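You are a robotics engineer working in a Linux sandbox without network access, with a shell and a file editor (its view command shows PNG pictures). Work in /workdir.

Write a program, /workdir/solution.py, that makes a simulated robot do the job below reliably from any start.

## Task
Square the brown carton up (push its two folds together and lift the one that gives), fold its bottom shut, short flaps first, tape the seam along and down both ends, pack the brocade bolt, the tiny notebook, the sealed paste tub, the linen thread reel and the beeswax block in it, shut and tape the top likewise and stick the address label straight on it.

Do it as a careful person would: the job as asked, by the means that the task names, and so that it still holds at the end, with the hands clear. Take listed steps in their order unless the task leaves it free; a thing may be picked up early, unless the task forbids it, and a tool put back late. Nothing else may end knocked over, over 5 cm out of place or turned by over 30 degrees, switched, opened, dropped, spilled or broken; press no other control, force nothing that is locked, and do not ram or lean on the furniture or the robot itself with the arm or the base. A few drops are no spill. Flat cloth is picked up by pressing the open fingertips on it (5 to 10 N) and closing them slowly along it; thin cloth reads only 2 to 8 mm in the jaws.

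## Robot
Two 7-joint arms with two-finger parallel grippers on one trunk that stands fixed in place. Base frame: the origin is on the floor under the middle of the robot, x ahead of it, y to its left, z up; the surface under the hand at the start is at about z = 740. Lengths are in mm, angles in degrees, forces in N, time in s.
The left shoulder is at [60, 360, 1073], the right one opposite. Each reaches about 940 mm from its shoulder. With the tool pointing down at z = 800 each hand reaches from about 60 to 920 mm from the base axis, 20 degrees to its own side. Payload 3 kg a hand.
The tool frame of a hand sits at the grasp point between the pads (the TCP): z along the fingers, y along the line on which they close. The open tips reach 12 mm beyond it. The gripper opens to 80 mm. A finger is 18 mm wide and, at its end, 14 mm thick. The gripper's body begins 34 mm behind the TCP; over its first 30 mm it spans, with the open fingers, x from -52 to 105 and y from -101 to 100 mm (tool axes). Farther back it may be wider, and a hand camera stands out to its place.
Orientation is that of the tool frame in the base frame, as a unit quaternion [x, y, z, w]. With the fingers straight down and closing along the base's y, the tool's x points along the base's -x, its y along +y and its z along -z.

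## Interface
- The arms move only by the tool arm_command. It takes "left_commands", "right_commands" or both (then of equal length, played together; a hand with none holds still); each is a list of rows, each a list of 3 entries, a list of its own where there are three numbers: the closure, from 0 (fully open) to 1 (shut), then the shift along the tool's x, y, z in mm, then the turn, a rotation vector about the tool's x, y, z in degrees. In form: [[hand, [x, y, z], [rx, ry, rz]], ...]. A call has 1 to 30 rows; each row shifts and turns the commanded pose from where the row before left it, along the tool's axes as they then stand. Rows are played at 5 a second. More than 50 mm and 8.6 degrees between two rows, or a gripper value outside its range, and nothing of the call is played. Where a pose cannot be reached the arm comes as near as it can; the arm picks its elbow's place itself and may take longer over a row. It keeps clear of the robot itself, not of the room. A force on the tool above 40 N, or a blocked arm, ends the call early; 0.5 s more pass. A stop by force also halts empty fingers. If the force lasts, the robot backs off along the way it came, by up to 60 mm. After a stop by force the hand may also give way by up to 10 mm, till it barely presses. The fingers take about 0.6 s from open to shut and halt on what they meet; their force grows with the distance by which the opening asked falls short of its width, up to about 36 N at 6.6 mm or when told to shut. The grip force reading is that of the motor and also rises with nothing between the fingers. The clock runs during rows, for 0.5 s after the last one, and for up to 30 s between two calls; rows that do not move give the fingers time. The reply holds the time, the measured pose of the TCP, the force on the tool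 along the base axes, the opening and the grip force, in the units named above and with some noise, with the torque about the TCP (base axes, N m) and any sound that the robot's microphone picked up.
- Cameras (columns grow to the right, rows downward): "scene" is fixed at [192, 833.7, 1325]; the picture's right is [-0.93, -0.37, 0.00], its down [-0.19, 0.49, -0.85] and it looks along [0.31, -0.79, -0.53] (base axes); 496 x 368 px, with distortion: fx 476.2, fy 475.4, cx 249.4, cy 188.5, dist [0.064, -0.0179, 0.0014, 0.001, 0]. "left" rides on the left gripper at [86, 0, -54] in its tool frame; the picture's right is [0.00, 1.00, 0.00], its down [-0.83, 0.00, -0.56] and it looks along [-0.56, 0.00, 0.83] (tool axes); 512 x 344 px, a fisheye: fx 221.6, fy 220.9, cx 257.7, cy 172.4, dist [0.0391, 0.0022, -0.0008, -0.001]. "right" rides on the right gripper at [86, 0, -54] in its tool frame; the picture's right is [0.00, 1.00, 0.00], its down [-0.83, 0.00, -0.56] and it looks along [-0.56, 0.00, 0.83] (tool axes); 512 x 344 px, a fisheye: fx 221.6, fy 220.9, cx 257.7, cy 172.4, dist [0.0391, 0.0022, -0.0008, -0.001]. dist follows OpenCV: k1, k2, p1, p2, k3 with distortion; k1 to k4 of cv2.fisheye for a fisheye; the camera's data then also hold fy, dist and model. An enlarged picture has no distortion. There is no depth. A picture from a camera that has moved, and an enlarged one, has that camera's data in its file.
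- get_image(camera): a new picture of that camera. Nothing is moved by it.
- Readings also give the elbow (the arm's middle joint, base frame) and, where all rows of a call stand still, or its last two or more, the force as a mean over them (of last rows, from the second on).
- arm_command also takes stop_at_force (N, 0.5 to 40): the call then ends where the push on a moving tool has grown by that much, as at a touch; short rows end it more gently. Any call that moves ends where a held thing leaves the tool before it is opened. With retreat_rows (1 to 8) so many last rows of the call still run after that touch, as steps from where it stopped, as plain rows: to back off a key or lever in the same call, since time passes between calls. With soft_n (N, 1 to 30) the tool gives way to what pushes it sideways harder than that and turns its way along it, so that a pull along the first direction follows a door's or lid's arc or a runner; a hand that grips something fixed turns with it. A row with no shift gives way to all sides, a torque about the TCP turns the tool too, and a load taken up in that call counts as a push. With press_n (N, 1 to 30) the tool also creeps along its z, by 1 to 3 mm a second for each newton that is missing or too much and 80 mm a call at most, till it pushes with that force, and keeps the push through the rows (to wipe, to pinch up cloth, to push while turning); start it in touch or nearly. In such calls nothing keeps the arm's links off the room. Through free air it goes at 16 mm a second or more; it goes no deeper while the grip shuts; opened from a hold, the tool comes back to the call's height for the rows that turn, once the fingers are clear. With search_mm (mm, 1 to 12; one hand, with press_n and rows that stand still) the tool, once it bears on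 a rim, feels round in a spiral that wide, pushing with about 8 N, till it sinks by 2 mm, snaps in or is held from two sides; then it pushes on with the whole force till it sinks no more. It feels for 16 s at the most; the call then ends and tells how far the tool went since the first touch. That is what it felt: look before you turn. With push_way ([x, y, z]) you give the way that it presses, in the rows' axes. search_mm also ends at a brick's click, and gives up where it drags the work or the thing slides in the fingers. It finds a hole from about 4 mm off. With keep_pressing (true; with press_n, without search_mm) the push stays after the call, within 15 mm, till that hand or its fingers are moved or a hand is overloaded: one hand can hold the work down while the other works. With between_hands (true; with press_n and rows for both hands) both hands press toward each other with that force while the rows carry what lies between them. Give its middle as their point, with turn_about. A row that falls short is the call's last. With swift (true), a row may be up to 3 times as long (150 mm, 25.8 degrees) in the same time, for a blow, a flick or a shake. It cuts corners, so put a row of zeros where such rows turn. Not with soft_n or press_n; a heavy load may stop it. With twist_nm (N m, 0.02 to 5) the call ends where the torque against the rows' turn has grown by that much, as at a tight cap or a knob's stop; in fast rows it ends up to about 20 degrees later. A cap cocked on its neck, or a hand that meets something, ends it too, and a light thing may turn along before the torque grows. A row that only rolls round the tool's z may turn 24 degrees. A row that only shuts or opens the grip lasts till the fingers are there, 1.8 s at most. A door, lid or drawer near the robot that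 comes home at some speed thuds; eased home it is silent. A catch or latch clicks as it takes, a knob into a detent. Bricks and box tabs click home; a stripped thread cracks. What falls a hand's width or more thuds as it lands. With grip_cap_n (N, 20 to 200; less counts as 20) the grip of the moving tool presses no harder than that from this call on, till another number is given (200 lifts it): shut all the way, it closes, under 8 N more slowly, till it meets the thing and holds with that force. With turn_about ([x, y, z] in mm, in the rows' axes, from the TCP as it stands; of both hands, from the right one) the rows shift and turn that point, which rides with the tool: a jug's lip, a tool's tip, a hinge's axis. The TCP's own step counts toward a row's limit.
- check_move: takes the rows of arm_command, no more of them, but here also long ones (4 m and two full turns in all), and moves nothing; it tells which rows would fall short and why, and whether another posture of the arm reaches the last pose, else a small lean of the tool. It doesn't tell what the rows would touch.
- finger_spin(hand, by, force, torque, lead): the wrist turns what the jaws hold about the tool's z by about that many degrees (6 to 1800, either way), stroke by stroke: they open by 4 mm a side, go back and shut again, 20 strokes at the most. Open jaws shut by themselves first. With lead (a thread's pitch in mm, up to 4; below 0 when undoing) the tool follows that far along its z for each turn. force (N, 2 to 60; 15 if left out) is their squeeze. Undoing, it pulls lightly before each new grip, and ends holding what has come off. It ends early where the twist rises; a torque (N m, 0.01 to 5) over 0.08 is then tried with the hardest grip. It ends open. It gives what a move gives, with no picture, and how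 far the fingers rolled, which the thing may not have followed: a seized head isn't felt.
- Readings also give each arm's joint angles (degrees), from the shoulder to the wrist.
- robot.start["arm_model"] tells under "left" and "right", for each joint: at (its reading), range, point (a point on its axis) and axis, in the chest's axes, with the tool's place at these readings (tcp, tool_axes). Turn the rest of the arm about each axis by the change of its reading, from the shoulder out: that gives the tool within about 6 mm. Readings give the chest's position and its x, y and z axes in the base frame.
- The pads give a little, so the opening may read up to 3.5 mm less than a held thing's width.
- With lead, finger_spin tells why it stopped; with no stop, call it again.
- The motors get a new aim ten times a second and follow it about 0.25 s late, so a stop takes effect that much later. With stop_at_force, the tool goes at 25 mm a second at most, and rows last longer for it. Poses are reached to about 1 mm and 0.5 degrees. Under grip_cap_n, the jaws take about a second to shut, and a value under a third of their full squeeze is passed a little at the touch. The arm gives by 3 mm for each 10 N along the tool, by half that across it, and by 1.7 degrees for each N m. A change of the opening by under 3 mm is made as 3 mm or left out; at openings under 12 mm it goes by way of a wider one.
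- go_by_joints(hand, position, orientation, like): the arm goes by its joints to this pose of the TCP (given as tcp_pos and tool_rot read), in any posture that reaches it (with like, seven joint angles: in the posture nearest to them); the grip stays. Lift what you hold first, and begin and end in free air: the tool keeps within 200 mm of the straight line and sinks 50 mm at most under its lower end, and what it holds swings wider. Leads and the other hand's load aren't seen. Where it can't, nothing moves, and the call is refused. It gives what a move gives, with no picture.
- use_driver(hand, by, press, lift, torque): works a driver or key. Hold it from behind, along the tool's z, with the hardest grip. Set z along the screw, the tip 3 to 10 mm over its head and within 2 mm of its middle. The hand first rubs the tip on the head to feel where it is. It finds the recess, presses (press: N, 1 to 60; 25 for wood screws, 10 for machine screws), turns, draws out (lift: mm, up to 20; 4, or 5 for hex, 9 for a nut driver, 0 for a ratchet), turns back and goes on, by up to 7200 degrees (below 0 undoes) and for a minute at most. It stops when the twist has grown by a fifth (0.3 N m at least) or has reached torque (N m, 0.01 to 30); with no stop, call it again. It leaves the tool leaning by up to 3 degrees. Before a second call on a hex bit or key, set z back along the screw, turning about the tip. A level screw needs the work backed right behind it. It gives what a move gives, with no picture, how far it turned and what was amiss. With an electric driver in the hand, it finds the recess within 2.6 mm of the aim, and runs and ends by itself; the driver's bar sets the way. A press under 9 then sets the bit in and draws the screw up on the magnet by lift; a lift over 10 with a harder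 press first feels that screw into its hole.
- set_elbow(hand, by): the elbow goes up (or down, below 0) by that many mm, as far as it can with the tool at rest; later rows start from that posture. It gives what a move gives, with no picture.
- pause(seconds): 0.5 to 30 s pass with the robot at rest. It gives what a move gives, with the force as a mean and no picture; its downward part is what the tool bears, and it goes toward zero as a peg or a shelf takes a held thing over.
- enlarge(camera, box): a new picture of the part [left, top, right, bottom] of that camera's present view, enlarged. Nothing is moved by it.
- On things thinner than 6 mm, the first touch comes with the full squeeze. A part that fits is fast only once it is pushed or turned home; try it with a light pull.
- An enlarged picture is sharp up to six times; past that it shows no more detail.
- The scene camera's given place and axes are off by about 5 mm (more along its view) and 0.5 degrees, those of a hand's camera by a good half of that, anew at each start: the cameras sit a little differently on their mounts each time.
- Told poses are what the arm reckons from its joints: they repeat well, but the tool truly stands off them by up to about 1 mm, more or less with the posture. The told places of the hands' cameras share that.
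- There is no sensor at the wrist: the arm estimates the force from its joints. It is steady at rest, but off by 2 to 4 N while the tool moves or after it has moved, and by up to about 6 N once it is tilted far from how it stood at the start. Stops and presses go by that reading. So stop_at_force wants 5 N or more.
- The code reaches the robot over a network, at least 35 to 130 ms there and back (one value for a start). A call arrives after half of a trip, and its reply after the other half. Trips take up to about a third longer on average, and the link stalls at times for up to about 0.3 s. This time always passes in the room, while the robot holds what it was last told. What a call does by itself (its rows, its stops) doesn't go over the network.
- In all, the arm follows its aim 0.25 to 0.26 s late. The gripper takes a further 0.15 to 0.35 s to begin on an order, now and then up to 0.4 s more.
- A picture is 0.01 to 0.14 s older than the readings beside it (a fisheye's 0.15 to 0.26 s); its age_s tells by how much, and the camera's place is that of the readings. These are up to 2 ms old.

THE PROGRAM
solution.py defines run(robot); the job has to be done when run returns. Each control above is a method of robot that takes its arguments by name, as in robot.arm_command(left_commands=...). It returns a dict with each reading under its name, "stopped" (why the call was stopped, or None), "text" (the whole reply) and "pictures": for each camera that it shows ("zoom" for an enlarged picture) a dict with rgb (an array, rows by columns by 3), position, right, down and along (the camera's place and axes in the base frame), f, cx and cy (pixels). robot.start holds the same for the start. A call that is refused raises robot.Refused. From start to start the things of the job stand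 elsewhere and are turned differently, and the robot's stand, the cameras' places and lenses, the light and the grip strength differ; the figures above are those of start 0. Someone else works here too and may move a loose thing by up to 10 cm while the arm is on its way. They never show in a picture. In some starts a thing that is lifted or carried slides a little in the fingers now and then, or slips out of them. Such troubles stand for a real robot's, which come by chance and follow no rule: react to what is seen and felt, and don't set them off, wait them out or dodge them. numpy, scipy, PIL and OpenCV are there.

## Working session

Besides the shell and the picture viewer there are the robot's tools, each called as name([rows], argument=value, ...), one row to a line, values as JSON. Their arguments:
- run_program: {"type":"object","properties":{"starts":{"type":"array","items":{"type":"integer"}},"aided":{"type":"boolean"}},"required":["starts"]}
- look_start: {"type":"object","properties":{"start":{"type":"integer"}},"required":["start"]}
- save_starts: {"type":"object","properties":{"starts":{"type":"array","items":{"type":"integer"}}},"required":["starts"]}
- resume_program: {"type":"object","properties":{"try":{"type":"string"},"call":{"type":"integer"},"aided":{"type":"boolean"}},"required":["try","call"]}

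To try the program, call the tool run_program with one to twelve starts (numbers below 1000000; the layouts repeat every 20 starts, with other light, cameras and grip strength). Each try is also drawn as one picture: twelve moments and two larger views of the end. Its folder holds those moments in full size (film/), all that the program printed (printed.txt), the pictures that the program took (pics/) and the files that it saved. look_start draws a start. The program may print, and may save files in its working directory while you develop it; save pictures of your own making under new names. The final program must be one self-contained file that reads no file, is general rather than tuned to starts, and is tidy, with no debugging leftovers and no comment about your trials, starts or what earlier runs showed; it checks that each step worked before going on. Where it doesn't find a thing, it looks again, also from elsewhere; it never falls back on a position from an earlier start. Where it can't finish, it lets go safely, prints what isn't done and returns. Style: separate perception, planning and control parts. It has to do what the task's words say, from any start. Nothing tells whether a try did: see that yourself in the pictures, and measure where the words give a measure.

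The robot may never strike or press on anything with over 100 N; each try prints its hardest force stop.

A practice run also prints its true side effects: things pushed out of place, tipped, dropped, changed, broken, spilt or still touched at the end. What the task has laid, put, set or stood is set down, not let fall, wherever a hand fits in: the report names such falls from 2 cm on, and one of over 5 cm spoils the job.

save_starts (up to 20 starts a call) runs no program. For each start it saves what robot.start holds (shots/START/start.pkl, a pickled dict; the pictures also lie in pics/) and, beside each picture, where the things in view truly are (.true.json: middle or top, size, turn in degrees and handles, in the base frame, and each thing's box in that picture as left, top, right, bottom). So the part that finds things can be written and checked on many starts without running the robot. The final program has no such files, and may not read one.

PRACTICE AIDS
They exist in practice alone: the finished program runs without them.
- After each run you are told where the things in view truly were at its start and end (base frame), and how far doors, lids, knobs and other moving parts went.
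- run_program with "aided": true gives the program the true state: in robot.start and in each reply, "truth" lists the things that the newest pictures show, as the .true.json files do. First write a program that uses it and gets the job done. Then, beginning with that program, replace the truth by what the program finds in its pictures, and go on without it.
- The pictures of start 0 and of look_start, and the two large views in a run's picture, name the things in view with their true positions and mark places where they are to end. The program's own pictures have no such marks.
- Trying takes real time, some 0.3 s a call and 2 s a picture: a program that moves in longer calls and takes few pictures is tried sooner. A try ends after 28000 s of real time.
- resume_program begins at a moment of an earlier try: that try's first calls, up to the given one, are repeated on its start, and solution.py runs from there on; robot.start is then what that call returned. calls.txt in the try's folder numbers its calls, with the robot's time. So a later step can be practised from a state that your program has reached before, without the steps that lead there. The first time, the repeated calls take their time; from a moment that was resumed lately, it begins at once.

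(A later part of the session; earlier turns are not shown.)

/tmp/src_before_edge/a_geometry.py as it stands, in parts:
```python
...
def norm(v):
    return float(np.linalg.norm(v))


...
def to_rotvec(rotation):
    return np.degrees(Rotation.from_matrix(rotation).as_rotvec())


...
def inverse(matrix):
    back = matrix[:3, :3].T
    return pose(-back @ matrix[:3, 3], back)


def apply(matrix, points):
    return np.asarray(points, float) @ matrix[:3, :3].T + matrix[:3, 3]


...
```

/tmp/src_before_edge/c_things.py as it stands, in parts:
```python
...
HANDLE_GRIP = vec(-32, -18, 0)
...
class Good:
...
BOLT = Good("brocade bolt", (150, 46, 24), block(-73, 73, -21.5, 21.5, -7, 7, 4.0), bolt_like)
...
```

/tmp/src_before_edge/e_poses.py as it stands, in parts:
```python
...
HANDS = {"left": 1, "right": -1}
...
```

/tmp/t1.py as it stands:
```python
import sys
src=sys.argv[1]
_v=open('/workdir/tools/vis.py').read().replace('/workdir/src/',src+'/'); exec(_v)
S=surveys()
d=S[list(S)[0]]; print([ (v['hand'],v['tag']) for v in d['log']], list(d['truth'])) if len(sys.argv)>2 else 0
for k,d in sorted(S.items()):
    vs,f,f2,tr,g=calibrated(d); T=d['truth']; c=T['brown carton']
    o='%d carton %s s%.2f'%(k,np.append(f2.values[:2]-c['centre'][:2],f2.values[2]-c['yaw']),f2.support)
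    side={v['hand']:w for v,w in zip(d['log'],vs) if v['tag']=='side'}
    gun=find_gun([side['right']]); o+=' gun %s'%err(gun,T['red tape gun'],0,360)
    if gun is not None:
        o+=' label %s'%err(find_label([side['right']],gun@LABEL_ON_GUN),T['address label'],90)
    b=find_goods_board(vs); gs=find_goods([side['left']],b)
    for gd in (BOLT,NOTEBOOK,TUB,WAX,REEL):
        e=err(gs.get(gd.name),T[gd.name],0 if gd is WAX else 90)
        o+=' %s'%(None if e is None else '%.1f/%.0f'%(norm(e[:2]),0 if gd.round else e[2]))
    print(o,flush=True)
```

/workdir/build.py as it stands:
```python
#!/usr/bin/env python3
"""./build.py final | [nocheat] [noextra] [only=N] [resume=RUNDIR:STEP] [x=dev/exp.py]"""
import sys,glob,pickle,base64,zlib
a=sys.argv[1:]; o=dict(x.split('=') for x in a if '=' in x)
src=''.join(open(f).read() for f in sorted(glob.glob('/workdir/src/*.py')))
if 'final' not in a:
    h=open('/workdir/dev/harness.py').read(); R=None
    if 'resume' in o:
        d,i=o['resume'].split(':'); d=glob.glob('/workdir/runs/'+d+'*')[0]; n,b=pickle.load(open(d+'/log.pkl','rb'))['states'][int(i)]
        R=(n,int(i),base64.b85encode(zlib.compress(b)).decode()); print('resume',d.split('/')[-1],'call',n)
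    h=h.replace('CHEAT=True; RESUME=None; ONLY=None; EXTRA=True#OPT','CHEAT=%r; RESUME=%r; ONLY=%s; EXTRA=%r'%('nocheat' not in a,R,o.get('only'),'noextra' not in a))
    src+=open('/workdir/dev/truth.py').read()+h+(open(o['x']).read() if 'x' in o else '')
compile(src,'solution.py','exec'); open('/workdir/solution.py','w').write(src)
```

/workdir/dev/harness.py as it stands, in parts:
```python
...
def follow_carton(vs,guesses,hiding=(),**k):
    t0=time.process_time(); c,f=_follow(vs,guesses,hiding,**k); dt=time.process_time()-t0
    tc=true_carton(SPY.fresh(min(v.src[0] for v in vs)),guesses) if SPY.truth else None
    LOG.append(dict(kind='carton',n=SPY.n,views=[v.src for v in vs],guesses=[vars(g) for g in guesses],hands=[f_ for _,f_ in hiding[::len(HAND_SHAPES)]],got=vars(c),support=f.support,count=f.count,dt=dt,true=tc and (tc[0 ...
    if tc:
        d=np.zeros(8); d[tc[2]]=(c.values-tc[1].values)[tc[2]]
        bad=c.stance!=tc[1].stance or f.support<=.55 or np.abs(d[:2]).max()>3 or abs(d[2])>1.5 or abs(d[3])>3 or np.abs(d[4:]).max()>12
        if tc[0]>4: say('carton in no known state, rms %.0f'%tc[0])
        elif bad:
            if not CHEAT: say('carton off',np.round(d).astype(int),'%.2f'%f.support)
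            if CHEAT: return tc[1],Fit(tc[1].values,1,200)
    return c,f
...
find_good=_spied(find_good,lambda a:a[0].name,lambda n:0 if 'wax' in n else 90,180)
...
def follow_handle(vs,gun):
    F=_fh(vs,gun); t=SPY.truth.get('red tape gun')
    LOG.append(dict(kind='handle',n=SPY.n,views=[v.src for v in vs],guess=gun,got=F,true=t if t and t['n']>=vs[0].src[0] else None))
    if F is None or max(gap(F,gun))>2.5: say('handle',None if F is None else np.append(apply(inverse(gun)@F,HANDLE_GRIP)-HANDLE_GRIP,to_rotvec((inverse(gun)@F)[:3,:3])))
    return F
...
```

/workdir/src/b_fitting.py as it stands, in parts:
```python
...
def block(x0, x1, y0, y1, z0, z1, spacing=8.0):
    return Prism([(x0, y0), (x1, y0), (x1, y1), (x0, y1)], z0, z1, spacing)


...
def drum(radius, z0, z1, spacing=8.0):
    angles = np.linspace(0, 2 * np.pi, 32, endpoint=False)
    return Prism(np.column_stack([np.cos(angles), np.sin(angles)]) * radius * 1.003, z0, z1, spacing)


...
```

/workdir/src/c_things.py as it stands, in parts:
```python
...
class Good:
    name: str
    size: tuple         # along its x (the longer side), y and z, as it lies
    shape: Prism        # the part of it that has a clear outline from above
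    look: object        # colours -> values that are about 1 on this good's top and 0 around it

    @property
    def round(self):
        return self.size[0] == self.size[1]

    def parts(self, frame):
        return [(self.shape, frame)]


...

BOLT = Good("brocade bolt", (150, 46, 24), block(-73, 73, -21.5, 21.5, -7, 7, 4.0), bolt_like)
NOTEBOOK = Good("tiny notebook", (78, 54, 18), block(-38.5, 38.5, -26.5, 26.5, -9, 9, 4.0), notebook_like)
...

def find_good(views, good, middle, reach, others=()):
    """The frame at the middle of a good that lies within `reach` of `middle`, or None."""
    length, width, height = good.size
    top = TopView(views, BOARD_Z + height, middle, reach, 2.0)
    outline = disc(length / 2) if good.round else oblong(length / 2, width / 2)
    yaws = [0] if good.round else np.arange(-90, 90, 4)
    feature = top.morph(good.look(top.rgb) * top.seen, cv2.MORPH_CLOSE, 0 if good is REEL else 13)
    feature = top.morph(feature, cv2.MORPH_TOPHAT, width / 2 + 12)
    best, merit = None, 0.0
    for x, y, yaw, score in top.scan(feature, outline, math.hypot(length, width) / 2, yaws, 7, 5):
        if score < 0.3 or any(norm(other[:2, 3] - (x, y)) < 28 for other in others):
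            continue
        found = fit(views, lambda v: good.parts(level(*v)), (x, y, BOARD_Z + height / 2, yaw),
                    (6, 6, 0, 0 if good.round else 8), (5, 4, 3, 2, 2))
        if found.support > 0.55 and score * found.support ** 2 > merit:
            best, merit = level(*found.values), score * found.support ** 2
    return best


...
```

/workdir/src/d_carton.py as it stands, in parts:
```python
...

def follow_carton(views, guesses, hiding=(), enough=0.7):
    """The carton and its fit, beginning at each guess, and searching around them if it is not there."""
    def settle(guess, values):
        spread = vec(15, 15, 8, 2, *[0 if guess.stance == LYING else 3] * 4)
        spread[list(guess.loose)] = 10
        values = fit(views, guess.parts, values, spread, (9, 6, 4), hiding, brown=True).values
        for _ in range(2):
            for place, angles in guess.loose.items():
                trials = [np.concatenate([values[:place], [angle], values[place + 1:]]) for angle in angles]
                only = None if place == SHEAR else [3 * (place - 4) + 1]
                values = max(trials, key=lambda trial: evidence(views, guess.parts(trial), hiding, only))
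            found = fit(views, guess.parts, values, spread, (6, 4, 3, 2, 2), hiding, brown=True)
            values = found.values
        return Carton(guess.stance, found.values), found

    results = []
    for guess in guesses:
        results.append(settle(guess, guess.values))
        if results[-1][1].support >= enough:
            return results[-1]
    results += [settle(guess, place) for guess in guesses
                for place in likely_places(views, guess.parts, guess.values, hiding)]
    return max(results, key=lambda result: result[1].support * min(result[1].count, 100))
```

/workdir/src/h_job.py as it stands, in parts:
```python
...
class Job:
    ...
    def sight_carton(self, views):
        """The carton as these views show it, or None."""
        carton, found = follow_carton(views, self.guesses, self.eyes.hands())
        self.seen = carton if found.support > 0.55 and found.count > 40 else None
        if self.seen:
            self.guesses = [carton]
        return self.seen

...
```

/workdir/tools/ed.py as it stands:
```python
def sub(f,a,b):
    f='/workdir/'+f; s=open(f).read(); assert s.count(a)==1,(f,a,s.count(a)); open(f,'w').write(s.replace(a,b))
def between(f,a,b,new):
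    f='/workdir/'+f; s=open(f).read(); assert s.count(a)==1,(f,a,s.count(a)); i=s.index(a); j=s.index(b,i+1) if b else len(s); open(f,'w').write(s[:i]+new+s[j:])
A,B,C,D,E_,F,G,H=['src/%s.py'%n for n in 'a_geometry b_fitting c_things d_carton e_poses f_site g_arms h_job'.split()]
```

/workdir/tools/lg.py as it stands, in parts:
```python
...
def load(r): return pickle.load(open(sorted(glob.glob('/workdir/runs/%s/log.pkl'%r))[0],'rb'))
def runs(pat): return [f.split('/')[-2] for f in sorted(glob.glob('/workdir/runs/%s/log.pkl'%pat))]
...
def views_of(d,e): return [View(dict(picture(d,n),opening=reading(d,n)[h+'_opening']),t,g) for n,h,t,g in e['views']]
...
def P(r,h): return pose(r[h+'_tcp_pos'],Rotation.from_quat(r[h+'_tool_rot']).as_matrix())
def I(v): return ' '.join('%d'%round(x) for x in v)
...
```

```bash
cd /workdir; cat > /tmp/e2.py <<'EOF'
exec(open('/workdir/tools/ed.py').read())
sub(C,"    look: object        # colours -> values that are about 1 on this good's top and 0 around it\n","    look: object        # colours -> values that are about 1 on this good's top and 0 around it\n    least: float        # the merit below which a match is taken for something else\n")
between(C,'BOLT = Good(','def find_good(','''BOLT = Good("brocade bolt", (150, 46, 24), block(-74, 74, -22.5, 22.5, -4, 5, 4.0), bolt_like, 0.2)
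NOTEBOOK = Good("tiny notebook", (78, 54, 18), block(-38.5, 38.5, -26.5, 26.5, -9, 9, 4.0), notebook_like, 0.35)
TUB = Good("sealed paste tub", (48, 48, 38), drum(19.5, 18.5, 19, 3.0), tub_like, 0.3)
REEL = Good("linen thread reel", (36, 36, 38), drum(18, 17.5, 19, 3.0), reel_like, 0.37)
WAX = Good("beeswax block", (50, 34, 20), block(-24.5, 24.5, -16.5, 16.5, 9, 9.5, 4.0), wax_like, 0.35)


''')
sub(C,"    best, merit = None, 0.0\n","    best, merit = None, good.least\n")
sub(C,"if found.support > 0.55 and score * found.support ** 2 > merit:","if score * found.support ** 2 > merit:")
sub(D,"hiding=(), enough=0.7)","hiding=(), enough=0.62)")
sub(H,"found.support > 0.55 and found.count > 40","found.support > 0.47 and found.count > 40")
EOF
python3 /tmp/e2.py; sed -i 's/f.support<=.55/f.support<=.47/' dev/harness.py
cat > /tmp/t4.py <<'EOF'
exec(open('/workdir/tools/lg.py').read())
G={g.name:g for g in (BOLT,NOTEBOOK,TUB,WAX,REEL)}
for r in runs('05[345]_*'):
    d=load(r); o=''
    for e in d['log']:
        if e['kind']=='thing' and e['name'] in G and e['true'] and len(e['views'])==1:
            g=G[e['name']]; vs=views_of(d,e); a=e['args']; F=find_good(vs,g,*a[1:])
            t=e['true']; o+=' %s%s:%s'%(e['name'].split()[-1][:4],'' if a[2][0]>200 else '*',None if F is None else '%.1f'%norm(F[:2,3]-t['centre'][:2]))
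        if e['kind']=='handle':
            F=follow_handle(views_of(d,e),e['guess']); t=e['true']
            o+=' H:%s'%(None if F is None else I(apply(inverse(e['guess'])@F,HANDLE_GRIP)-HANDLE_GRIP)+'/'+I(to_rotvec((inverse(e['guess'])@F)[:3,:3])))
    print(r,o)
EOF
python3 /tmp/t4.py; python3 /tmp/t1.py /workdir/src
```

```text
053_start0  note:2.7 bloc:0.9 tub:0.3 bolt:1.8 reel:0.3 bolt*:3.1 note*:1.3 note*:1.3 note*:0.3 tub*:0.9 bloc*:0.9 reel*:0.8
053_start11  note:1.9 bloc:1.4 tub:1.2 bolt:1.7 reel:0.4 bolt*:0.3
053_start14  note:1.9 bloc:0.4 tub:0.0 bolt:1.2 reel:0.7
053_start3  note:2.4 bloc:0.5 tub:0.5 bolt:1.7 reel:1.0 bolt*:3.2 note*:0.8 tub*:2.7 tub:1.4 tub*:2.7 bloc*:0.2 reel*:2.3
053_start8  note:2.2 bloc:1.1 tub:1.3 bolt:1.3 reel:1.0 bolt*:1.1 note*:1.6 tub*:0.9 bloc*:1.4 reel*:1.3
053_start9  note:1.2 bloc:2.4 tub:0.3 bolt:1.7 reel:0.3
054_start14 
055_start8 
100 carton [ 0.8  0.5 -0.3] s0.97 gun [1.2 1.2 0.2] label [-0.5  0.6  0.1] 0.8/1 1.2/1 1.1/0 0.8/1 0.5/0
101 carton [0.1 0.7 0.2] s0.97 gun [ 0.4  0.9 -0.4] label [-1.6  1.1 -0.4] 1.1/-0 2.0/-0 1.5/0 0.7/-0 1.3/0
102 carton [ 1.  -0.1 -0. ] s0.96 gun [ 0.8 -0.3  0. ] label [-0.6  0.3 -0.3] 1.7/0 1.2/0 1.4/0 1.5/-0 0.5/0
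104 carton [-0.1 -0.6  0. ] s0.92 gun [-0.2  0.5 -0.1] label [-1.9  1.2 -0.1] 1.6/0 2.6/0 1.1/0 0.4/-0 1.1/0
105 carton [0.3 0.3 0.1] s0.96 gun [1.4 0.9 0.5] label [-0.9  1.1  0. ] 1.2/-0 2.0/-0 0.5/0 0.8/-0 0.5/0
106 carton [ 0.7 -0.6  0.4] s0.97 gun [0.5 0.4 0.4] label [-1.9  0.  -0.1] 1.8/0 1.5/-0 0.5/0 1.0/-0 0.7/0
109 carton [ 0.4 -0.3  0.1] s0.97 gun [ 0.6 -0.  -0.2] label [-0.9  0.5 -0.5] 2.6/0 1.3/1 1.5/0 3.3/0 1.3/0
112 carton [ 0.6  0.4 -0.1] s0.99 gun [2.3 0.9 0.1] label [-0.4  1.3  0.1] 0.8/-0 1.1/-0 0.7/0 0.8/1 0.5/0
114 carton [ 0.5 -1.2 -0.6] s0.96 gun [ 0.8 -0.3  0. ] label [-1.2 -0.  -0. ] 0.2/-0 1.3/-0 0.8/0 0.6/-1 0.3/0
116 carton [-0.5  0.6  0. ] s0.97 gun [0.5 0.3 0.3] label [-1.2  0.5  0.1] 5.7/1 0.8/-0 0.4/0 1.9/-1 1.0/0
117 carton [-0.6  0.4  0.3] s0.97 gun [1.  1.4 0. ] label [-0.1  0.8 -0.2] 0.3/0 0.3/0 0.2/0 1.3/-0 0.8/0
119 carton [-1.2 -0.1 -0.1] s0.99 gun [ 1.1  0.7 -0.3] label [-0.6  0.3 -0.5] 3.1/-0 2.7/-0 1.7/0 2.3/-0 1.6/0
```

```bash
cd /workdir; python3 tools/dry.py | tail -3; ./build.py
```

```text
tape its top                 t=554 calls 257 pics 57 {'left': 25, 'right': -155}
stick the label on           t=604 calls 282 pics 62 {'left': 55, 'right': -125}
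[464.   23.4] 1.5999999999999996
```

run_program(starts=[1,4,9,12,14,7], aided=true)

```text
start 1: the program ran to its end; ended at 705 s after 286 calls; force stops 0; side effects: tiny notebook was let fall 2 cm into its place; picture: runs/056_start1/film.png
truly, at the start (base frame, mm): brown carton middle [636.0, 66.0, 742.0], turned -69.0 degrees; brocade bolt middle [642.0, 475.0, 758.0], turned 0.0 degrees; brown carton inside top [595.0, 50.0, 818.0], turned -69.0 degrees; tiny notebook middle [739.0, 516.0, 755.0], turned -6.0 degrees; sealed paste tub middle [734.0, 411.0, 765.0], turned -2.0 degrees; linen thread reel middle [735.0, 306.0, 765.0], turned -2.0 degrees; beeswax block middle [641.0, 334.0, 756.0], turned 6.0 degrees; address label middle [620.0, -453.0, 821.0], turned -90.0 degrees; brown carton front bottom flap middle [553.0, 33.0, 742.0], turned to 0.0 degrees (shut 90.0, open 0.0); brown carton left bottom flap middle [544.0, 68.0, 748.0], turned to 0.0 degrees (shut 90.0, open 0.0); brown carton back bottom flap middle [608.0, -106.0, 751.0], turned to 0.0 degrees (shut 90.0, open 0.0); brown carton right bottom flap middle [624.0, -138.0, 744.0], turned to -0.0 degrees (shut 90.0, open 0.0); brown carton left wall middle [624.0, 98.0, 748.0], turned to 2.0 degrees (shut 90.0, open 0.0); brown carton back wall middle [690.0, -74.0, 751.0], turned to 178.0 degrees (shut 90.0, open 0.0); red tape gun middle [631.0, -299.0, 775.0], turned 0.0 degrees
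truly, at the end (base frame, mm): brown carton middle [542.0, -45.0, 792.0], turned -177.0 degrees; address label middle [534.0, -9.0, 845.0], turned -91.0 degrees; brown carton back top flap middle [529.0, 70.0, 843.0], turned to 90.4 degrees (shut 90.0, open 0.0); brown carton left top flap middle [608.0, 35.0, 839.0], turned to 90.7 degrees (shut 90.0, open 0.0); brown carton front top flap middle [539.0, -6.0, 843.0], turned to 90.3 degrees (shut 90.0, open 0.0); brown carton right top flap middle [460.0, 29.0, 837.0], turned to 93.6 degrees (shut 90.0, open 0.0); brown carton back wall middle [527.0, 108.0, 792.0], turned to 92.4 degrees (shut 90.0, open 0.0); brown carton left wall middle [646.0, 38.0, 792.0], turned to 87.6 degrees (shut 90.0, open 0.0); brown carton right wall middle [422.0, 26.0, 792.0], turned to 87.6 degrees (shut 90.0, open 0.0); brown carton front bottom flap middle [539.0, -6.0, 742.0], turned to 90.0 degrees (shut 90.0, open 0.0)
truly, parts that move: brown carton front bottom flap turns from 90 (shut) to 0 (open) degrees: 0 at the start, 0 to 90.5 on the way, 90 at the end; brown carton left bottom flap turns from 90 (shut) to 0 (open) degrees: 0 at the start, 0 to 166.8 on the way, 89.7 at the end; brown carton back bottom flap turns from 90 (shut) to 0 (open) degrees: 0 at the start, 0 to 90.4 on the way, 90 at the end; brown carton right bottom flap turns from 90 (shut) to 0 (open) degrees: -0 at the start, -0 to 145.9 on the way, 89.9 at the end; brown carton left wall turns from 90 (shut) to 0 (open) degrees: 2 at the start, 2 to 95.9 on the way, 87.6 at the end; brown carton back wall turns from 90 (shut) to 0 (open) degrees: 178 at the start, 48.4 to 178 on the way, 92.4 at the end; brown carton left top flap turns from 90 (shut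) to 0 (open) degrees: 0 at the start, 0 to 152 on the way, 90.7 at the end; brown carton front top flap turns from 90 (shut) to 0 (open) degrees: 0 at the start, -150.2 to 90.4 on the way, 90.3 at the end
  #139 brocade bolt off None
  #161 sealed paste tub off None
  #163 sealed paste tub off None
  #165 sealed paste tub off None
  #187 linen thread reel off None
  #232 handle [-0.   1.  -2.8  0.   0.   0.3]
all steps done
clock 704 real 1125

start 4: the program ran to its end; ended at 88 s after 44 calls; force stops 3, the hardest at 64 N; side effects: none; picture: runs/056_start4/film.png
truly, at the start (base frame, mm): brown carton middle [466.0, -34.0, 742.0], turned -89.0 degrees; brocade bolt middle [571.0, 343.0, 758.0], turned -56.0 degrees; brown carton inside top [421.0, -35.0, 818.0], turned -89.0 degrees; tiny notebook middle [660.0, 286.0, 755.0], turned -62.0 degrees; sealed paste tub middle [571.0, 230.0, 765.0], turned -58.0 degrees; linen thread reel middle [485.0, 170.0, 765.0], turned -58.0 degrees; beeswax block middle [455.0, 264.0, 756.0], turned -50.0 degrees; address label middle [543.0, -523.0, 821.0], turned -89.0 degrees; brown carton back wall middle [469.0, -184.0, 751.0], turned to 178.0 degrees (shut 90.0, open 0.0); brown carton back top flap middle [558.0, -183.0, 751.0], turned to 0.0 degrees (shut 90.0, open 0.0); brown carton right top flap middle [554.0, -218.0, 744.0], turned to -0.0 degrees (shut 90.0, open 0.0); brown carton right wall middle [469.0, -219.0, 744.0], turned to 2.0 degrees (shut 90.0, open 0.0); brown carton front top flap middle [555.0, -33.0, 742.0], turned to 0.0 degrees (shut 90.0, open 0.0); brown carton left top flap middle [550.0, 2.0, 748.0], turned to 0.0 degrees (shut 90.0, open 0.0); brown carton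 left wall middle [465.0, 1.0, 748.0], turned to 2.0 degrees (shut 90.0, open 0.0); brown carton back bottom flap middle [380.0, -186.0, 751.0], turned to 0.0 degrees (shut 90.0, open 0.0)
truly, at the end (base frame, mm): brown carton middle [466.0, -34.0, 742.0], turned -89.0 degrees; brocade bolt middle [572.0, 344.0, 758.0], turned -55.0 degrees; brown carton inside top [421.0, -35.0, 818.0], turned -89.0 degrees; tiny notebook middle [661.0, 287.0, 755.0], turned -62.0 degrees; sealed paste tub middle [572.0, 231.0, 765.0], turned -58.0 degrees; linen thread reel middle [487.0, 171.0, 765.0], turned -58.0 degrees; beeswax block middle [457.0, 264.0, 756.0], turned -50.0 degrees; address label middle [543.0, -523.0, 821.0], turned -89.0 degrees; red tape gun middle [553.0, -381.0, 775.0], turned 1.0 degrees; brown carton left wall middle [465.0, 1.0, 748.0], turned to 2.0 degrees (shut 90.0, open 0.0); brown carton right wall middle [469.0, -219.0, 744.0], turned to 2.0 degrees (shut 90.0, open 0.0); brown carton back wall middle [469.0, -184.0, 751.0], turned to 178.0 degrees (shut 90.0, open 0.0); brown carton left top flap middle [550.0, 2.0, 748.0], turned to 0.0 degrees (shut 90.0, open 0.0); brown carton left bottom flap middle [381.0, -1.0, 748.0], turned to 0.0 degrees (shut 90.0, open 0.0); brown carton right top flap middle [554.0, -218.0, 744.0], turned to -0.0 degrees (shut 90.0, open 0.0); brown carton right bottom flap middle [384.0, -221.0, 744.0], turned to -0.0 degrees (shut 90.0, open 0.0)
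truly, parts that move: brown carton back wall turns from 90 (shut) to 0 (open) degrees: 178 at the start, 178 to 178 on the way, 178 at the end; brown carton back top flap turns from 90 (shut) to 0 (open) degrees: 0 at the start, 0 to 0 on the way, 0 at the end; brown carton right top flap turns from 90 (shut) to 0 (open) degrees: -0 at the start, -0 to -0 on the way, -0 at the end; brown carton right wall turns from 90 (shut) to 0 (open) degrees: 2 at the start, 2 to 2 on the way, 2 at the end; brown carton front top flap turns from 90 (shut) to 0 (open) degrees: 0 at the start, 0 to 0 on the way, 0 at the end; brown carton left top flap turns from 90 (shut) to 0 (open) degrees: 0 at the start, 0 to 0 on the way, 0 at the end; brown carton left wall turns from 90 (shut) to 0 (open) degrees: 2 at the start, 2 to 2 on the way, 2 at the end; brown carton back bottom flap turns from 90 (shut) to 0 (open) degrees: 0 at the start, 0 to 0 on the way, 0 at the end
Trouble while trying to square the carton up: stopped in row 7 (left hand): the force on the tool passed its limit at 64 N (the readings are from after the stop); the commanded pose is now the measured one
   (call 21)
Trouble while trying to square the carton up: stopped in row 7 (left hand): the force on the tool passed its limit at 64 N (the readings are from after the stop); the commanded pose is now the measured one
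   (call 31)
Trouble while trying to square the carton up: stopped in row 7 (left hand): the force on the tool passed its limit at 42 N (the readings are from after the stop); the commanded pose is now the measured one
   (call 41)
FAILED step 1 square the carton up
clock 88 real 114

start 9: the program ran to its end; ended at 159 s after 67 calls; force stops 0; side effects: none; picture: runs/056_start9/film.png
truly, at the start (base frame, mm): brown carton middle [670.0, 23.0, 742.0], turned -83.0 degrees; brocade bolt middle [714.0, 277.0, 758.0], turned 146.0 degrees; brown carton inside top [626.0, 17.0, 818.0], turned -83.0 degrees; tiny notebook middle [610.0, 296.0, 755.0], turned 140.0 degrees; sealed paste tub middle [672.0, 381.0, 765.0], turned 144.0 degrees; linen thread reel middle [729.0, 469.0, 765.0], turned 144.0 degrees; beeswax block middle [792.0, 394.0, 756.0], turned 152.0 degrees; address label middle [748.0, -477.0, 821.0], turned -93.0 degrees; brown carton back bottom flap middle [601.0, -137.0, 751.0], turned to 0.0 degrees (shut 90.0, open 0.0); brown carton front bottom flap middle [582.0, 12.0, 742.0], turned to 0.0 degrees (shut 90.0, open 0.0); brown carton left bottom flap middle [582.0, 47.0, 748.0], turned to 0.0 degrees (shut 90.0, open 0.0); brown carton right bottom flap middle [609.0, -171.0, 744.0], turned to -0.0 degrees (shut 90.0, open 0.0); brown carton back wall middle [689.0, -126.0, 751.0], turned to 178.0 degrees (shut 90.0, open 0.0); brown carton left wall middle [666.0, 58.0, 748.0], turned to 2.0 degrees (shut 90.0, open 0.0); brown carton right wall middle [693.0, -161.0, 744.0], turned to 2.0 degrees (shut 90.0, open 0.0); goods board middle [715.0, 356.0, 743.0], turned 144.0 degrees
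truly, at the end (base frame, mm): brown carton middle [590.0, -27.0, 866.0], turned -10.0 degrees; brocade bolt middle [714.0, 279.0, 758.0], turned 146.0 degrees; brown carton inside top [603.0, 49.0, 911.0], turned -10.0 degrees; tiny notebook middle [610.0, 296.0, 755.0], turned 140.0 degrees; sealed paste tub middle [672.0, 381.0, 765.0], turned 144.0 degrees; linen thread reel middle [729.0, 469.0, 765.0], turned 144.0 degrees; address label middle [748.0, -477.0, 821.0], turned -93.0 degrees; brown carton right bottom flap middle [722.0, 27.0, 951.0], turned to -0.0 degrees (shut 90.0, open 0.0); brown carton left bottom flap middle [502.0, 67.0, 951.0], turned to 0.0 degrees (shut 90.0, open 0.0); brown carton back bottom flap middle [634.0, 120.0, 955.0], turned to 0.0 degrees (shut 90.0, open 0.0); brown carton right wall middle [722.0, 27.0, 866.0], turned to 83.3 degrees (shut 90.0, open 0.0); brown carton front bottom flap middle [590.0, -27.0, 955.0], turned to -0.3 degrees (shut 90.0, open 0.0); brown carton left wall middle [502.0, 67.0, 866.0], turned to 83.3 degrees (shut 90.0, open 0.0); brown carton back wall middle [634.0, 120.0, 866.0], turned to 96.7 degrees (shut 90.0, open 0.0); brown carton right top flap middle [722.0, 27.0, 782.0], turned to -0.0 degrees (shut 90.0, open 0.0); brown carton left top flap middle [502.0, 67.0, 782.0], turned to 0.0 degrees (shut 90.0, open 0.0)
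truly, parts that move: brown carton back bottom flap turns from 90 (shut) to 0 (open) degrees: 0 at the start, 0 to 0 on the way, 0 at the end; brown carton front bottom flap turns from 90 (shut) to 0 (open) degrees: 0 at the start, -0.3 to 0.6 on the way, -0.3 at the end; brown carton left bottom flap turns from 90 (shut) to 0 (open) degrees: 0 at the start, 0 to 0 on the way, 0 at the end; brown carton right bottom flap turns from 90 (shut) to 0 (open) degrees: -0 at the start, -0 to -0 on the way, -0 at the end; brown carton back wall turns from 90 (shut) to 0 (open) degrees: 178 at the start, 48 to 178 on the way, 96.7 at the end; brown carton left wall turns from 90 (shut) to 0 (open) degrees: 2 at the start, 2 to 95.9 on the way, 83.3 at the end; brown carton right wall turns from 90 (shut) to 0 (open) degrees: 2 at the start, 2 to 132 on the way, 83.3 at the end; brown carton left top flap turns from 90 (shut) to 0 (open) degrees: 0 at the start, 0 to 0 on the way, 0 at the end
Trouble while trying to fold its bottom shut: the left and right hand fell short
   (call 50)
Trouble while trying to fold its bottom shut: the left and right hand fell short
   (call 57)
Trouble while trying to fold its bottom shut: the left and right hand fell short
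   (call 64)
FAILED step 4 fold its bottom shut
clock 159 real 227

start 12: the program ran to its end; ended at 690 s after 284 calls; force stops 0; side effects: none; picture: runs/056_start12/film.png
truly, at the start (base frame, mm): brown carton middle [484.0, 31.0, 742.0], turned -99.0 degrees; brocade bolt middle [643.0, 298.0, 758.0], turned -169.0 degrees; brown carton inside top [440.0, 38.0, 818.0], turned -99.0 degrees; tiny notebook middle [556.0, 239.0, 755.0], turned -175.0 degrees; sealed paste tub middle [540.0, 343.0, 765.0], turned -171.0 degrees; linen thread reel middle [520.0, 446.0, 765.0], turned -171.0 degrees; beeswax block middle [617.0, 435.0, 756.0], turned -163.0 degrees; address label middle [465.0, -479.0, 821.0], turned -96.0 degrees; brown carton back wall middle [460.0, -117.0, 751.0], turned to 178.0 degrees (shut 90.0, open 0.0); brown carton back top flap middle [548.0, -131.0, 751.0], turned to 0.0 degrees (shut 90.0, open 0.0); brown carton back bottom flap middle [373.0, -103.0, 751.0], turned to 0.0 degrees (shut 90.0, open 0.0); goods board middle [589.0, 355.0, 743.0], turned -171.0 degrees; brown carton left wall middle [489.0, 66.0, 748.0], turned to 2.0 degrees (shut 90.0, open 0.0); brown carton front top flap middle [572.0, 17.0, 742.0], turned to 0.0 degrees (shut 90.0, open 0.0); brown carton left top flap middle [573.0, 52.0, 748.0], turned to 0.0 degrees (shut 90.0, open 0.0); brown carton front bottom flap middle [396.0, 45.0, 742.0], turned to 0.0 degrees (shut 90.0, open 0.0)
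truly, at the end (base frame, mm): brown carton middle [436.0, -35.0, 792.0], turned -173.0 degrees; address label middle [426.0, 0.0, 845.0], turned -85.0 degrees; brown carton left top flap middle [496.0, 48.0, 839.0], turned to 90.8 degrees (shut 90.0, open 0.0); brown carton back top flap middle [415.0, 78.0, 843.0], turned to 90.4 degrees (shut 90.0, open 0.0); brown carton right top flap middle [349.0, 33.0, 836.0], turned to 94.3 degrees (shut 90.0, open 0.0); brown carton front top flap middle [431.0, 3.0, 843.0], turned to 90.3 degrees (shut 90.0, open 0.0); brown carton left wall middle [534.0, 55.0, 792.0], turned to 87.5 degrees (shut 90.0, open 0.0); brown carton right wall middle [312.0, 27.0, 792.0], turned to 87.5 degrees (shut 90.0, open 0.0); brown carton back wall middle [410.0, 116.0, 792.0], turned to 92.5 degrees (shut 90.0, open 0.0); brown carton back bottom flap middle [415.0, 78.0, 742.0], turned to 90.0 degrees (shut 90.0, open 0.0); goods board middle [589.0, 355.0, 743.0], turned -171.0 degrees
truly, parts that move: brown carton back wall turns from 90 (shut) to 0 (open) degrees: 178 at the start, 48.6 to 178 on the way, 92.5 at the end; brown carton back top flap turns from 90 (shut) to 0 (open) degrees: 0 at the start, -150.8 to 90.4 on the way, 90.4 at the end; brown carton back bottom flap turns from 90 (shut) to 0 (open) degrees: 0 at the start, 0 to 90.4 on the way, 90 at the end; brown carton left wall turns from 90 (shut) to 0 (open) degrees: 2 at the start, 2 to 102.2 on the way, 87.5 at the end; brown carton front top flap turns from 90 (shut) to 0 (open) degrees: 0 at the start, -151.4 to 90.4 on the way, 90.3 at the end; brown carton left top flap turns from 90 (shut) to 0 (open) degrees: 0 at the start, 0 to 152.1 on the way,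 90.8 at the end; brown carton front bottom flap turns from 90 (shut) to 0 (open) degrees: 0 at the start, -0.2 to 90.4 on the way, 90 at the end; brown carton left bottom flap turns from 90 (shut) to 0 (open) degrees: 0 at the start, 0 to 156.9 on the way, 89.7 at the end
  #139 brocade bolt off None
  #161 sealed paste tub off None
  #183 linen thread reel off None
all steps done
clock 689 real 1111

start 14: the program ran to its end; ended at 874 s after 365 calls; force stops 0; side effects: none; picture: runs/056_start14/film.png
truly, at the start (base frame, mm): brown carton middle [612.0, 36.0, 742.0], turned -122.0 degrees; brocade bolt middle [586.0, 439.0, 758.0], turned -9.0 degrees; brown carton inside top [575.0, 60.0, 818.0], turned -122.0 degrees; tiny notebook middle [688.0, 465.0, 755.0], turned -15.0 degrees; sealed paste tub middle [667.0, 362.0, 765.0], turned -11.0 degrees; linen thread reel middle [651.0, 258.0, 765.0], turned -11.0 degrees; beeswax block middle [563.0, 301.0, 756.0], turned -3.0 degrees; address label middle [632.0, -477.0, 821.0], turned -87.0 degrees; brown carton back top flap middle [607.0, -138.0, 751.0], turned to 0.0 degrees (shut 90.0, open 0.0); brown carton left bottom flap middle [559.0, 111.0, 748.0], turned to 0.0 degrees (shut 90.0, open 0.0); red tape gun middle [634.0, -323.0, 775.0], turned 3.0 degrees; goods board middle [617.0, 367.0, 743.0], turned -11.0 degrees; brown carton front bottom flap middle [537.0, 83.0, 742.0], turned to 0.0 degrees (shut 90.0, open 0.0); brown carton back wall middle [532.0, -91.0, 751.0], turned to 178.0 degrees (shut 90.0, open 0.0); brown carton front top flap middle [687.0, -12.0, 742.0], turned to 0.0 degrees (shut 90.0, open 0.0); brown carton left wall middle [631.0,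 65.0, 748.0], turned to 2.0 degrees (shut 90.0, open 0.0)
truly, at the end (base frame, mm): brown carton middle [543.0, -79.0, 792.0], turned -173.0 degrees; address label middle [532.0, -43.0, 845.0], turned -88.0 degrees; brown carton left top flap middle [605.0, 4.0, 839.0], turned to 90.4 degrees (shut 90.0, open 0.0); brown carton right top flap middle [458.0, -10.0, 838.0], turned to 92.1 degrees (shut 90.0, open 0.0); brown carton front top flap middle [539.0, -41.0, 843.0], turned to 90.3 degrees (shut 90.0, open 0.0); brown carton back top flap middle [524.0, 35.0, 843.0], turned to 90.3 degrees (shut 90.0, open 0.0); brown carton right wall middle [420.0, -16.0, 792.0], turned to 87.6 degrees (shut 90.0, open 0.0); brown carton back wall middle [520.0, 73.0, 792.0], turned to 92.4 degrees (shut 90.0, open 0.0); brown carton left wall middle [643.0, 10.0, 792.0], turned to 87.6 degrees (shut 90.0, open 0.0); brown carton back bottom flap middle [524.0, 35.0, 742.0], turned to 90.0 degrees (shut 90.0, open 0.0)
truly, parts that move: brown carton back top flap turns from 90 (shut) to 0 (open) degrees: 0 at the start, -150.7 to 90.4 on the way, 90.3 at the end; brown carton left bottom flap turns from 90 (shut) to 0 (open) degrees: 0 at the start, 0 to 154 on the way, 89.7 at the end; brown carton front bottom flap turns from 90 (shut) to 0 (open) degrees: 0 at the start, -0.2 to 90.4 on the way, 90 at the end; brown carton back wall turns from 90 (shut) to 0 (open) degrees: 178 at the start, 48.5 to 178 on the way, 92.4 at the end; brown carton front top flap turns from 90 (shut) to 0 (open) degrees: 0 at the start, -150.7 to 90.4 on the way, 90.3 at the end; brown carton left wall turns from 90 (shut) to 0 (open) degrees: 2 at the start, 2 to 91.8 on the way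, 87.6 at the end; brown carton back bottom flap turns from 90 (shut) to 0 (open) degrees: 0 at the start, 0 to 90.4 on the way, 90 at the end; brown carton right bottom flap turns from 90 (shut) to 0 (open) degrees: -0 at the start, -0 to 154.5 on the way, 89.9 at the end
  #138 brocade bolt off None
  #160 sealed paste tub off None
  #182 linen thread reel off None
Trouble while trying to tape its top: no tape ran off the roll along the seam
   (call 236)
  #260 handle [-0.   1.2  0.8 -0.  -2.5 -0.3]
  #269 handle [ 0.   1.3 -3.3  0.  10.3 -0.1]
Trouble while trying to tape its top: no tape ran off the roll along the seam
   (call 277)
all steps done
clock 873 real 1529

start 7: the program ran to its end; ended at 670 s after 281 calls; force stops 0; side effects: brocade bolt was let fall 2 cm into its place; picture: runs/056_start7/film.png
truly, at the start (base frame, mm): brown carton middle [601.0, 32.0, 742.0], turned -84.0 degrees; brocade bolt middle [683.0, 396.0, 758.0], turned -79.0 degrees; brown carton inside top [557.0, 27.0, 818.0], turned -84.0 degrees; tiny notebook middle [743.0, 310.0, 755.0], turned -85.0 degrees; sealed paste tub middle [640.0, 293.0, 765.0], turned -81.0 degrees; linen thread reel middle [537.0, 271.0, 765.0], turned -81.0 degrees; beeswax block middle [546.0, 369.0, 756.0], turned -73.0 degrees; address label middle [619.0, -462.0, 821.0], turned -91.0 degrees; goods board middle [627.0, 341.0, 743.0], turned -81.0 degrees; brown carton back bottom flap middle [529.0, -126.0, 751.0], turned to 0.0 degrees (shut 90.0, open 0.0); brown carton back wall middle [617.0, -117.0, 751.0], turned to 178.0 degrees (shut 90.0, open 0.0); brown carton right bottom flap middle [536.0, -161.0, 744.0], turned to -0.0 degrees (shut 90.0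, open 0.0); brown carton right wall middle [621.0, -152.0, 744.0], turned to 2.0 degrees (shut 90.0, open 0.0); red tape gun middle [632.0, -308.0, 775.0], turned -1.0 degrees; brown carton back top flap middle [706.0, -108.0, 751.0], turned to 0.0 degrees (shut 90.0, open 0.0); brown carton front bottom flap middle [513.0, 23.0, 742.0], turned to 0.0 degrees (shut 90.0, open 0.0)
truly, at the end (base frame, mm): brown carton middle [533.0, -67.0, 792.0], turned -178.0 degrees; address label middle [530.0, -30.0, 845.0], turned -89.0 degrees; brown carton back top flap middle [524.0, 48.0, 843.0], turned to 90.3 degrees (shut 90.0, open 0.0); brown carton front top flap middle [532.0, -29.0, 843.0], turned to 90.4 degrees (shut 90.0, open 0.0); brown carton left top flap middle [602.0, 10.0, 837.0], turned to 92.7 degrees (shut 90.0, open 0.0); brown carton right top flap middle [454.0, 9.0, 838.0], turned to 91.8 degrees (shut 90.0, open 0.0); brown carton back wall middle [522.0, 86.0, 792.0], turned to 92.5 degrees (shut 90.0, open 0.0); brown carton left wall middle [640.0, 13.0, 792.0], turned to 87.5 degrees (shut 90.0, open 0.0); brown carton right wall middle [416.0, 7.0, 792.0], turned to 87.5 degrees (shut 90.0, open 0.0); brown carton front bottom flap middle [532.0, -29.0, 742.0], turned to 90.0 degrees (shut 90.0, open 0.0); goods board middle [627.0, 341.0, 743.0], turned -81.0 degrees
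truly, parts that move: brown carton back bottom flap turns from 90 (shut) to 0 (open) degrees: 0 at the start, 0 to 90.6 on the way, 90 at the end; brown carton back wall turns from 90 (shut) to 0 (open) degrees: 178 at the start, 48.7 to 178 on the way, 92.5 at the end; brown carton right bottom flap turns from 90 (shut) to 0 (open) degrees: -0 at the start, -0 to 166.7 on the way, 90 at the end; brown carton right wall turns from 90 (shut) to 0 (open) degrees: 2 at the start, 2 to 131.3 on the way, 87.5 at the end; brown carton back top flap turns from 90 (shut) to 0 (open) degrees: 0 at the start, -150.6 to 90.4 on the way, 90.3 at the end; brown carton front bottom flap turns from 90 (shut) to 0 (open) degrees: 0 at the start, -0.1 to 90.6 on the way, 90 at the end; brown carton left wall turns from 90 (shut) to 0 (open) degrees: 2 at the start, 2 to 96.5 on the way, 87.5 at the end; brown carton left bottom flap turns from 90 (shut) to 0 (open) degrees: 0 at the start, 0 to 146.8 on the way, 89.7 at the end
  #138 brocade bolt off [-33  -7   0   0]
  #160 sealed paste tub off None
  #182 linen thread reel off None
all steps done
clock 669 real 1089
```

View /workdir/runs/056_start1/film.png

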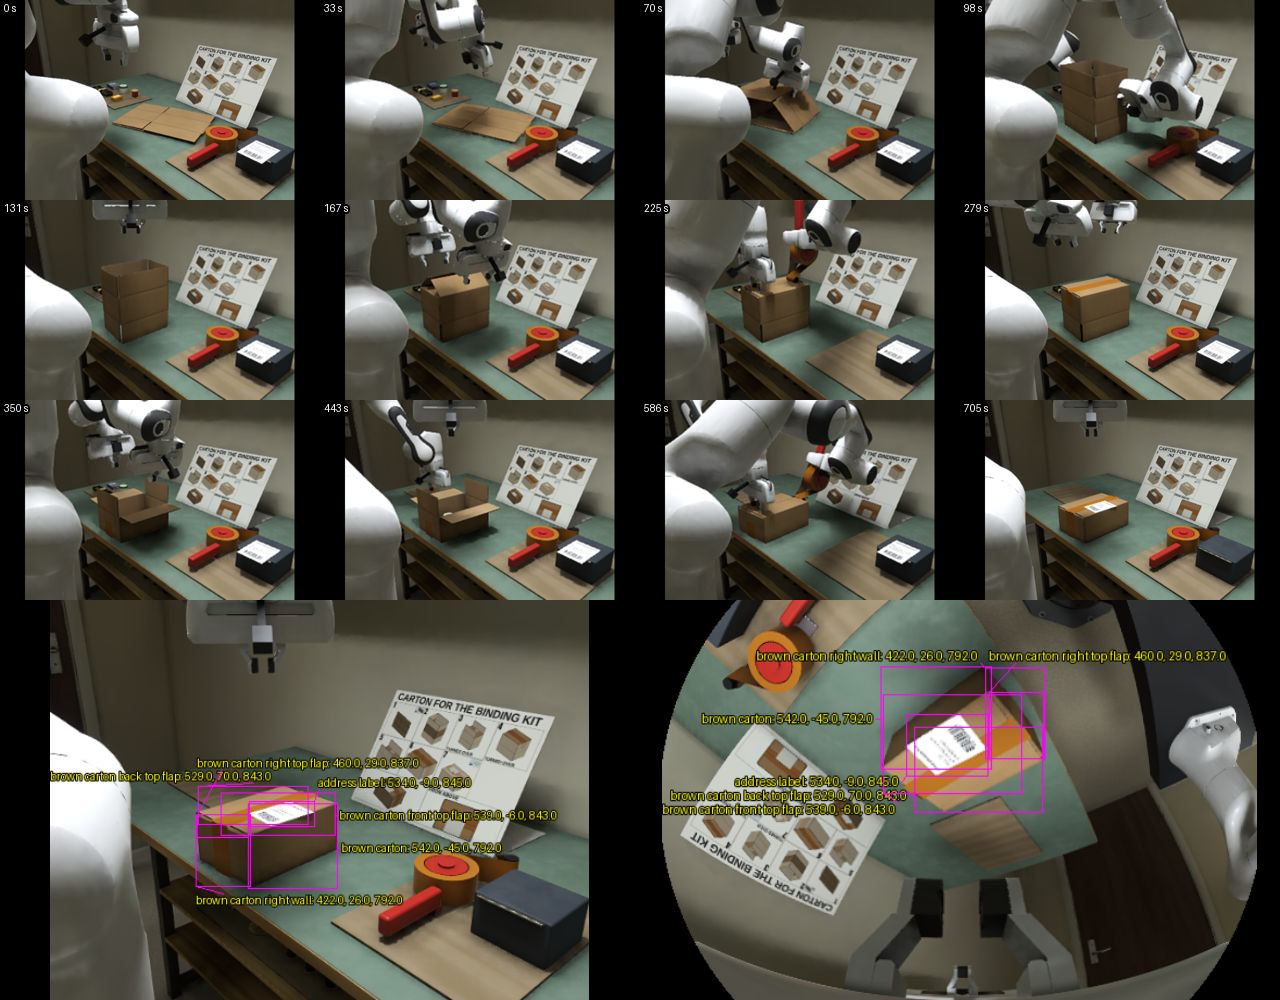

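```bash
cd /workdir; python3 tools/lg.py 056_start4 16 22; python3 tools/lg.py 056_start9 47 51 q; python3 tools/lg.py 056_start14 222 240 m
```

```text
    STEP 1 square the carton up
#18 t44 |L 464 100 882 e(0 0 0;0) F(-1 -1 1) o0.0 |R 471 -318 885 e(0 0 0;0) F(1 1 1) o0.0 
#21 t47 |L 465 91 758 e(0 5 5;0) F(-1 0 0) o10.0 |R 472 -312 763 e(1 -4 5;1) F(2 0 1) o0.0 
    withdraw
#47 t128 |L 703 193 1150 e(0 1 1;0) F(0 -3 0) o29.9 q[-20 31 41 71 -1 90 -106] |R 502 -96 1149 e(1 0 0;0) F(1 2 -1) o30.2 q[8 -18 19 131 20 50 -38] 
    STEP 4 fold its bottom shut
#50 t132 |L 771 38 1059 e(-20 11 79;0) F(0 1 0) o79.9 q[18 61 24 27 -22 94 -72] |R 433 67 1059 e(1 1 79;0) F(0 3 0) o79.9 q[16 4 33 116 -3 60 -29] 
    withdraw
#222 t560 |R 609 -312 790 e(2 2 3;0) F(-4 1 1) o22.0 M(0.01 -0.32 0.13) 
#223 t562 |R 608 -312 789 e(2 2 2;0) F(-2 2 1) o43.8 M(-0.20 -0.10 0.08) 
#224 t563 |R 608 -312 778 e(2 2 3;0) F(-2 1 1) o43.8 M(-0.08 0.00 0.05) 
#225 t564 |R 608 -312 777 e(2 3 2;0) F(0 0 1) o22.0 M(0.03 -0.06 -0.04) 
#226 t571 |R 780 -57 1034 e(1 2 2;0) F(-2 0 -3) o22.0 M(-0.36 -0.37 -0.57) 
#227 t572 |R 791 -12 1015 e(1 3 2;0) F(-3 -1 -3) o22.0 M(-0.31 -0.41 -0.68) 
#229 t574 |R 768 -11 922 e(0 3 3;0) F(-3 -1 -1) o22.0 M(-0.39 -0.24 -0.68) 
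#230 t576 |R 754 -11 934 e(1 2 3;1) F(0 -1 -1) o22.3 M(-0.36 -0.83 -0.83) heard: rip
#231 t577 |R 753 -11 980 e(1 3 2;1) F(0 -1 -2) o22.3 M(-0.22 -0.80 -0.78) 
#232 t581 |R 671 -7 1037 e(0 3 2;0) F(-4 0 -2) o22.0 M(-0.37 -0.26 -0.81) 
#233 t583 |R 646 -6 1028 e(0 3 3;0) F(-4 1 -4) o22.0 M(-0.19 -0.32 -0.71) 
#234 t588 |L 535 54 870 e(0 0 0;0) F(-2 0 0) o46.7 M(0.17 -0.03 0.25) heard: snap, rip
#235 t589 |L 535 54 860 e(0 0 9;0) F(-12 2 26) o46.7 M(0.02 -0.11 0.54) 
#236 t594 |R 409 2 1032 e(0 1 3;1) F(-2 0 -3) o22.0 M(-0.23 -0.12 -0.57) heard: rip, snap
    withdraw
#238 t595 |R 400 2 1066 e(0 1 3;0) F(-3 -1 -4) o22.0 M(-0.21 -0.17 -0.68) 
#239 t601 |R 608 -312 803 e(1 2 3;0) F(-2 1 -2) o22.0 M(-0.28 0.03 0.08) 
#240 t602 |R 608 -312 778 e(2 2 3;0) F(-3 0 -2) o22.0 M(-0.19 -0.16 0.10) 
```

```bash
cd /workdir; cat > /tmp/t5.py <<'EOF'
exec(open('/workdir/tools/lg.py').read())
for r in runs('056_*'):
    d=load(r); prev={h:np.zeros(3) for h in HANDS}; o=''
    for e in d['log']:
        if e['kind']=='call' and 'aim' in e:
            for h,a in e['aim'].items():
                err=P(e['r'],h)[:3,3]-a[:3,3]
                if norm(e['r'][h+'_force'])<5 and norm(err-prev[h])>1.8 :
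                    o+=' #%d%s(%s)'%(e['n'],h[0],I(err))
                if norm(e['r'][h+'_force'])<5: prev[h]=err
    print(r,o)
EOF
python3 /tmp/t5.py
```

```text
056_start1  #36r(0 -5 0) #38r(0 -1 0) #52l(-3 0 0) #54l(0 1 0) #78r(0 0 -2) #84r(3 -2 0) #86r(0 -1 0) #135l(-1 2 -2) #138l(-1 0 -2) #153l(0 1 -1)
056_start12  #52l(-1 -1 0) #54l(1 1 1) #195l(-2 -1 0) #197l(1 1 1) #234r(-1 0 4) #244r(-1 0 1) #247r(1 0 3)
056_start14  #51r(3 0 1) #53r(0 1 1) #83r(2 0 1) #194r(4 1 1) #196r(1 1 1) #236r(0 1 3) #294r(1 1 -1) #313r(1 2 2) #327r(0 0 0) #330r(2 2 0) #341r(2 1 0) #348r(1 1 1)
056_start4  #21l(0 5 5) #21r(1 -4 5) #23r(1 0 0) #24l(1 -1 0) #31l(0 5 5) #31r(2 -4 6) #33r(1 -1 0) #34l(0 0 0) #41l(0 6 6) #41r(1 -4 6) #43r(1 0 0) #44l(0 -1 -1)
056_start7  #51l(-1 0 0) #51r(3 0 1) #53l(0 1 0) #53r(0 0 0) #89r(1 1 3) #99r(0 0 0) #137l(-2 2 -1) #141l(0 1 0) #170l(-2 1 -1) #174l(0 1 0) #181l(-1 1 -1) #185l(0 1 0) #194l(-2 1 -1) #196l(0 2 -1) #208l(0 0 1) #232r(1 -1 4)
056_start9  #37r(1 -4 0) #38r(0 0 0) #50l(-20 11 79) #50r(1 1 79) #52r(0 0 -10) #53l(29 -13 -26) #54l(1 0 0) #54r(1 0 0) #57l(-21 9 79) #57r(0 0 78) #59r(0 0 -9) #60l(30 -14 -31) #61l(0 0 -1) #61r(0 0 0) #64l(-21 9 78) #64r(0 0 79) #66r(0 1 -10) #67l(31 -14 -32)
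```

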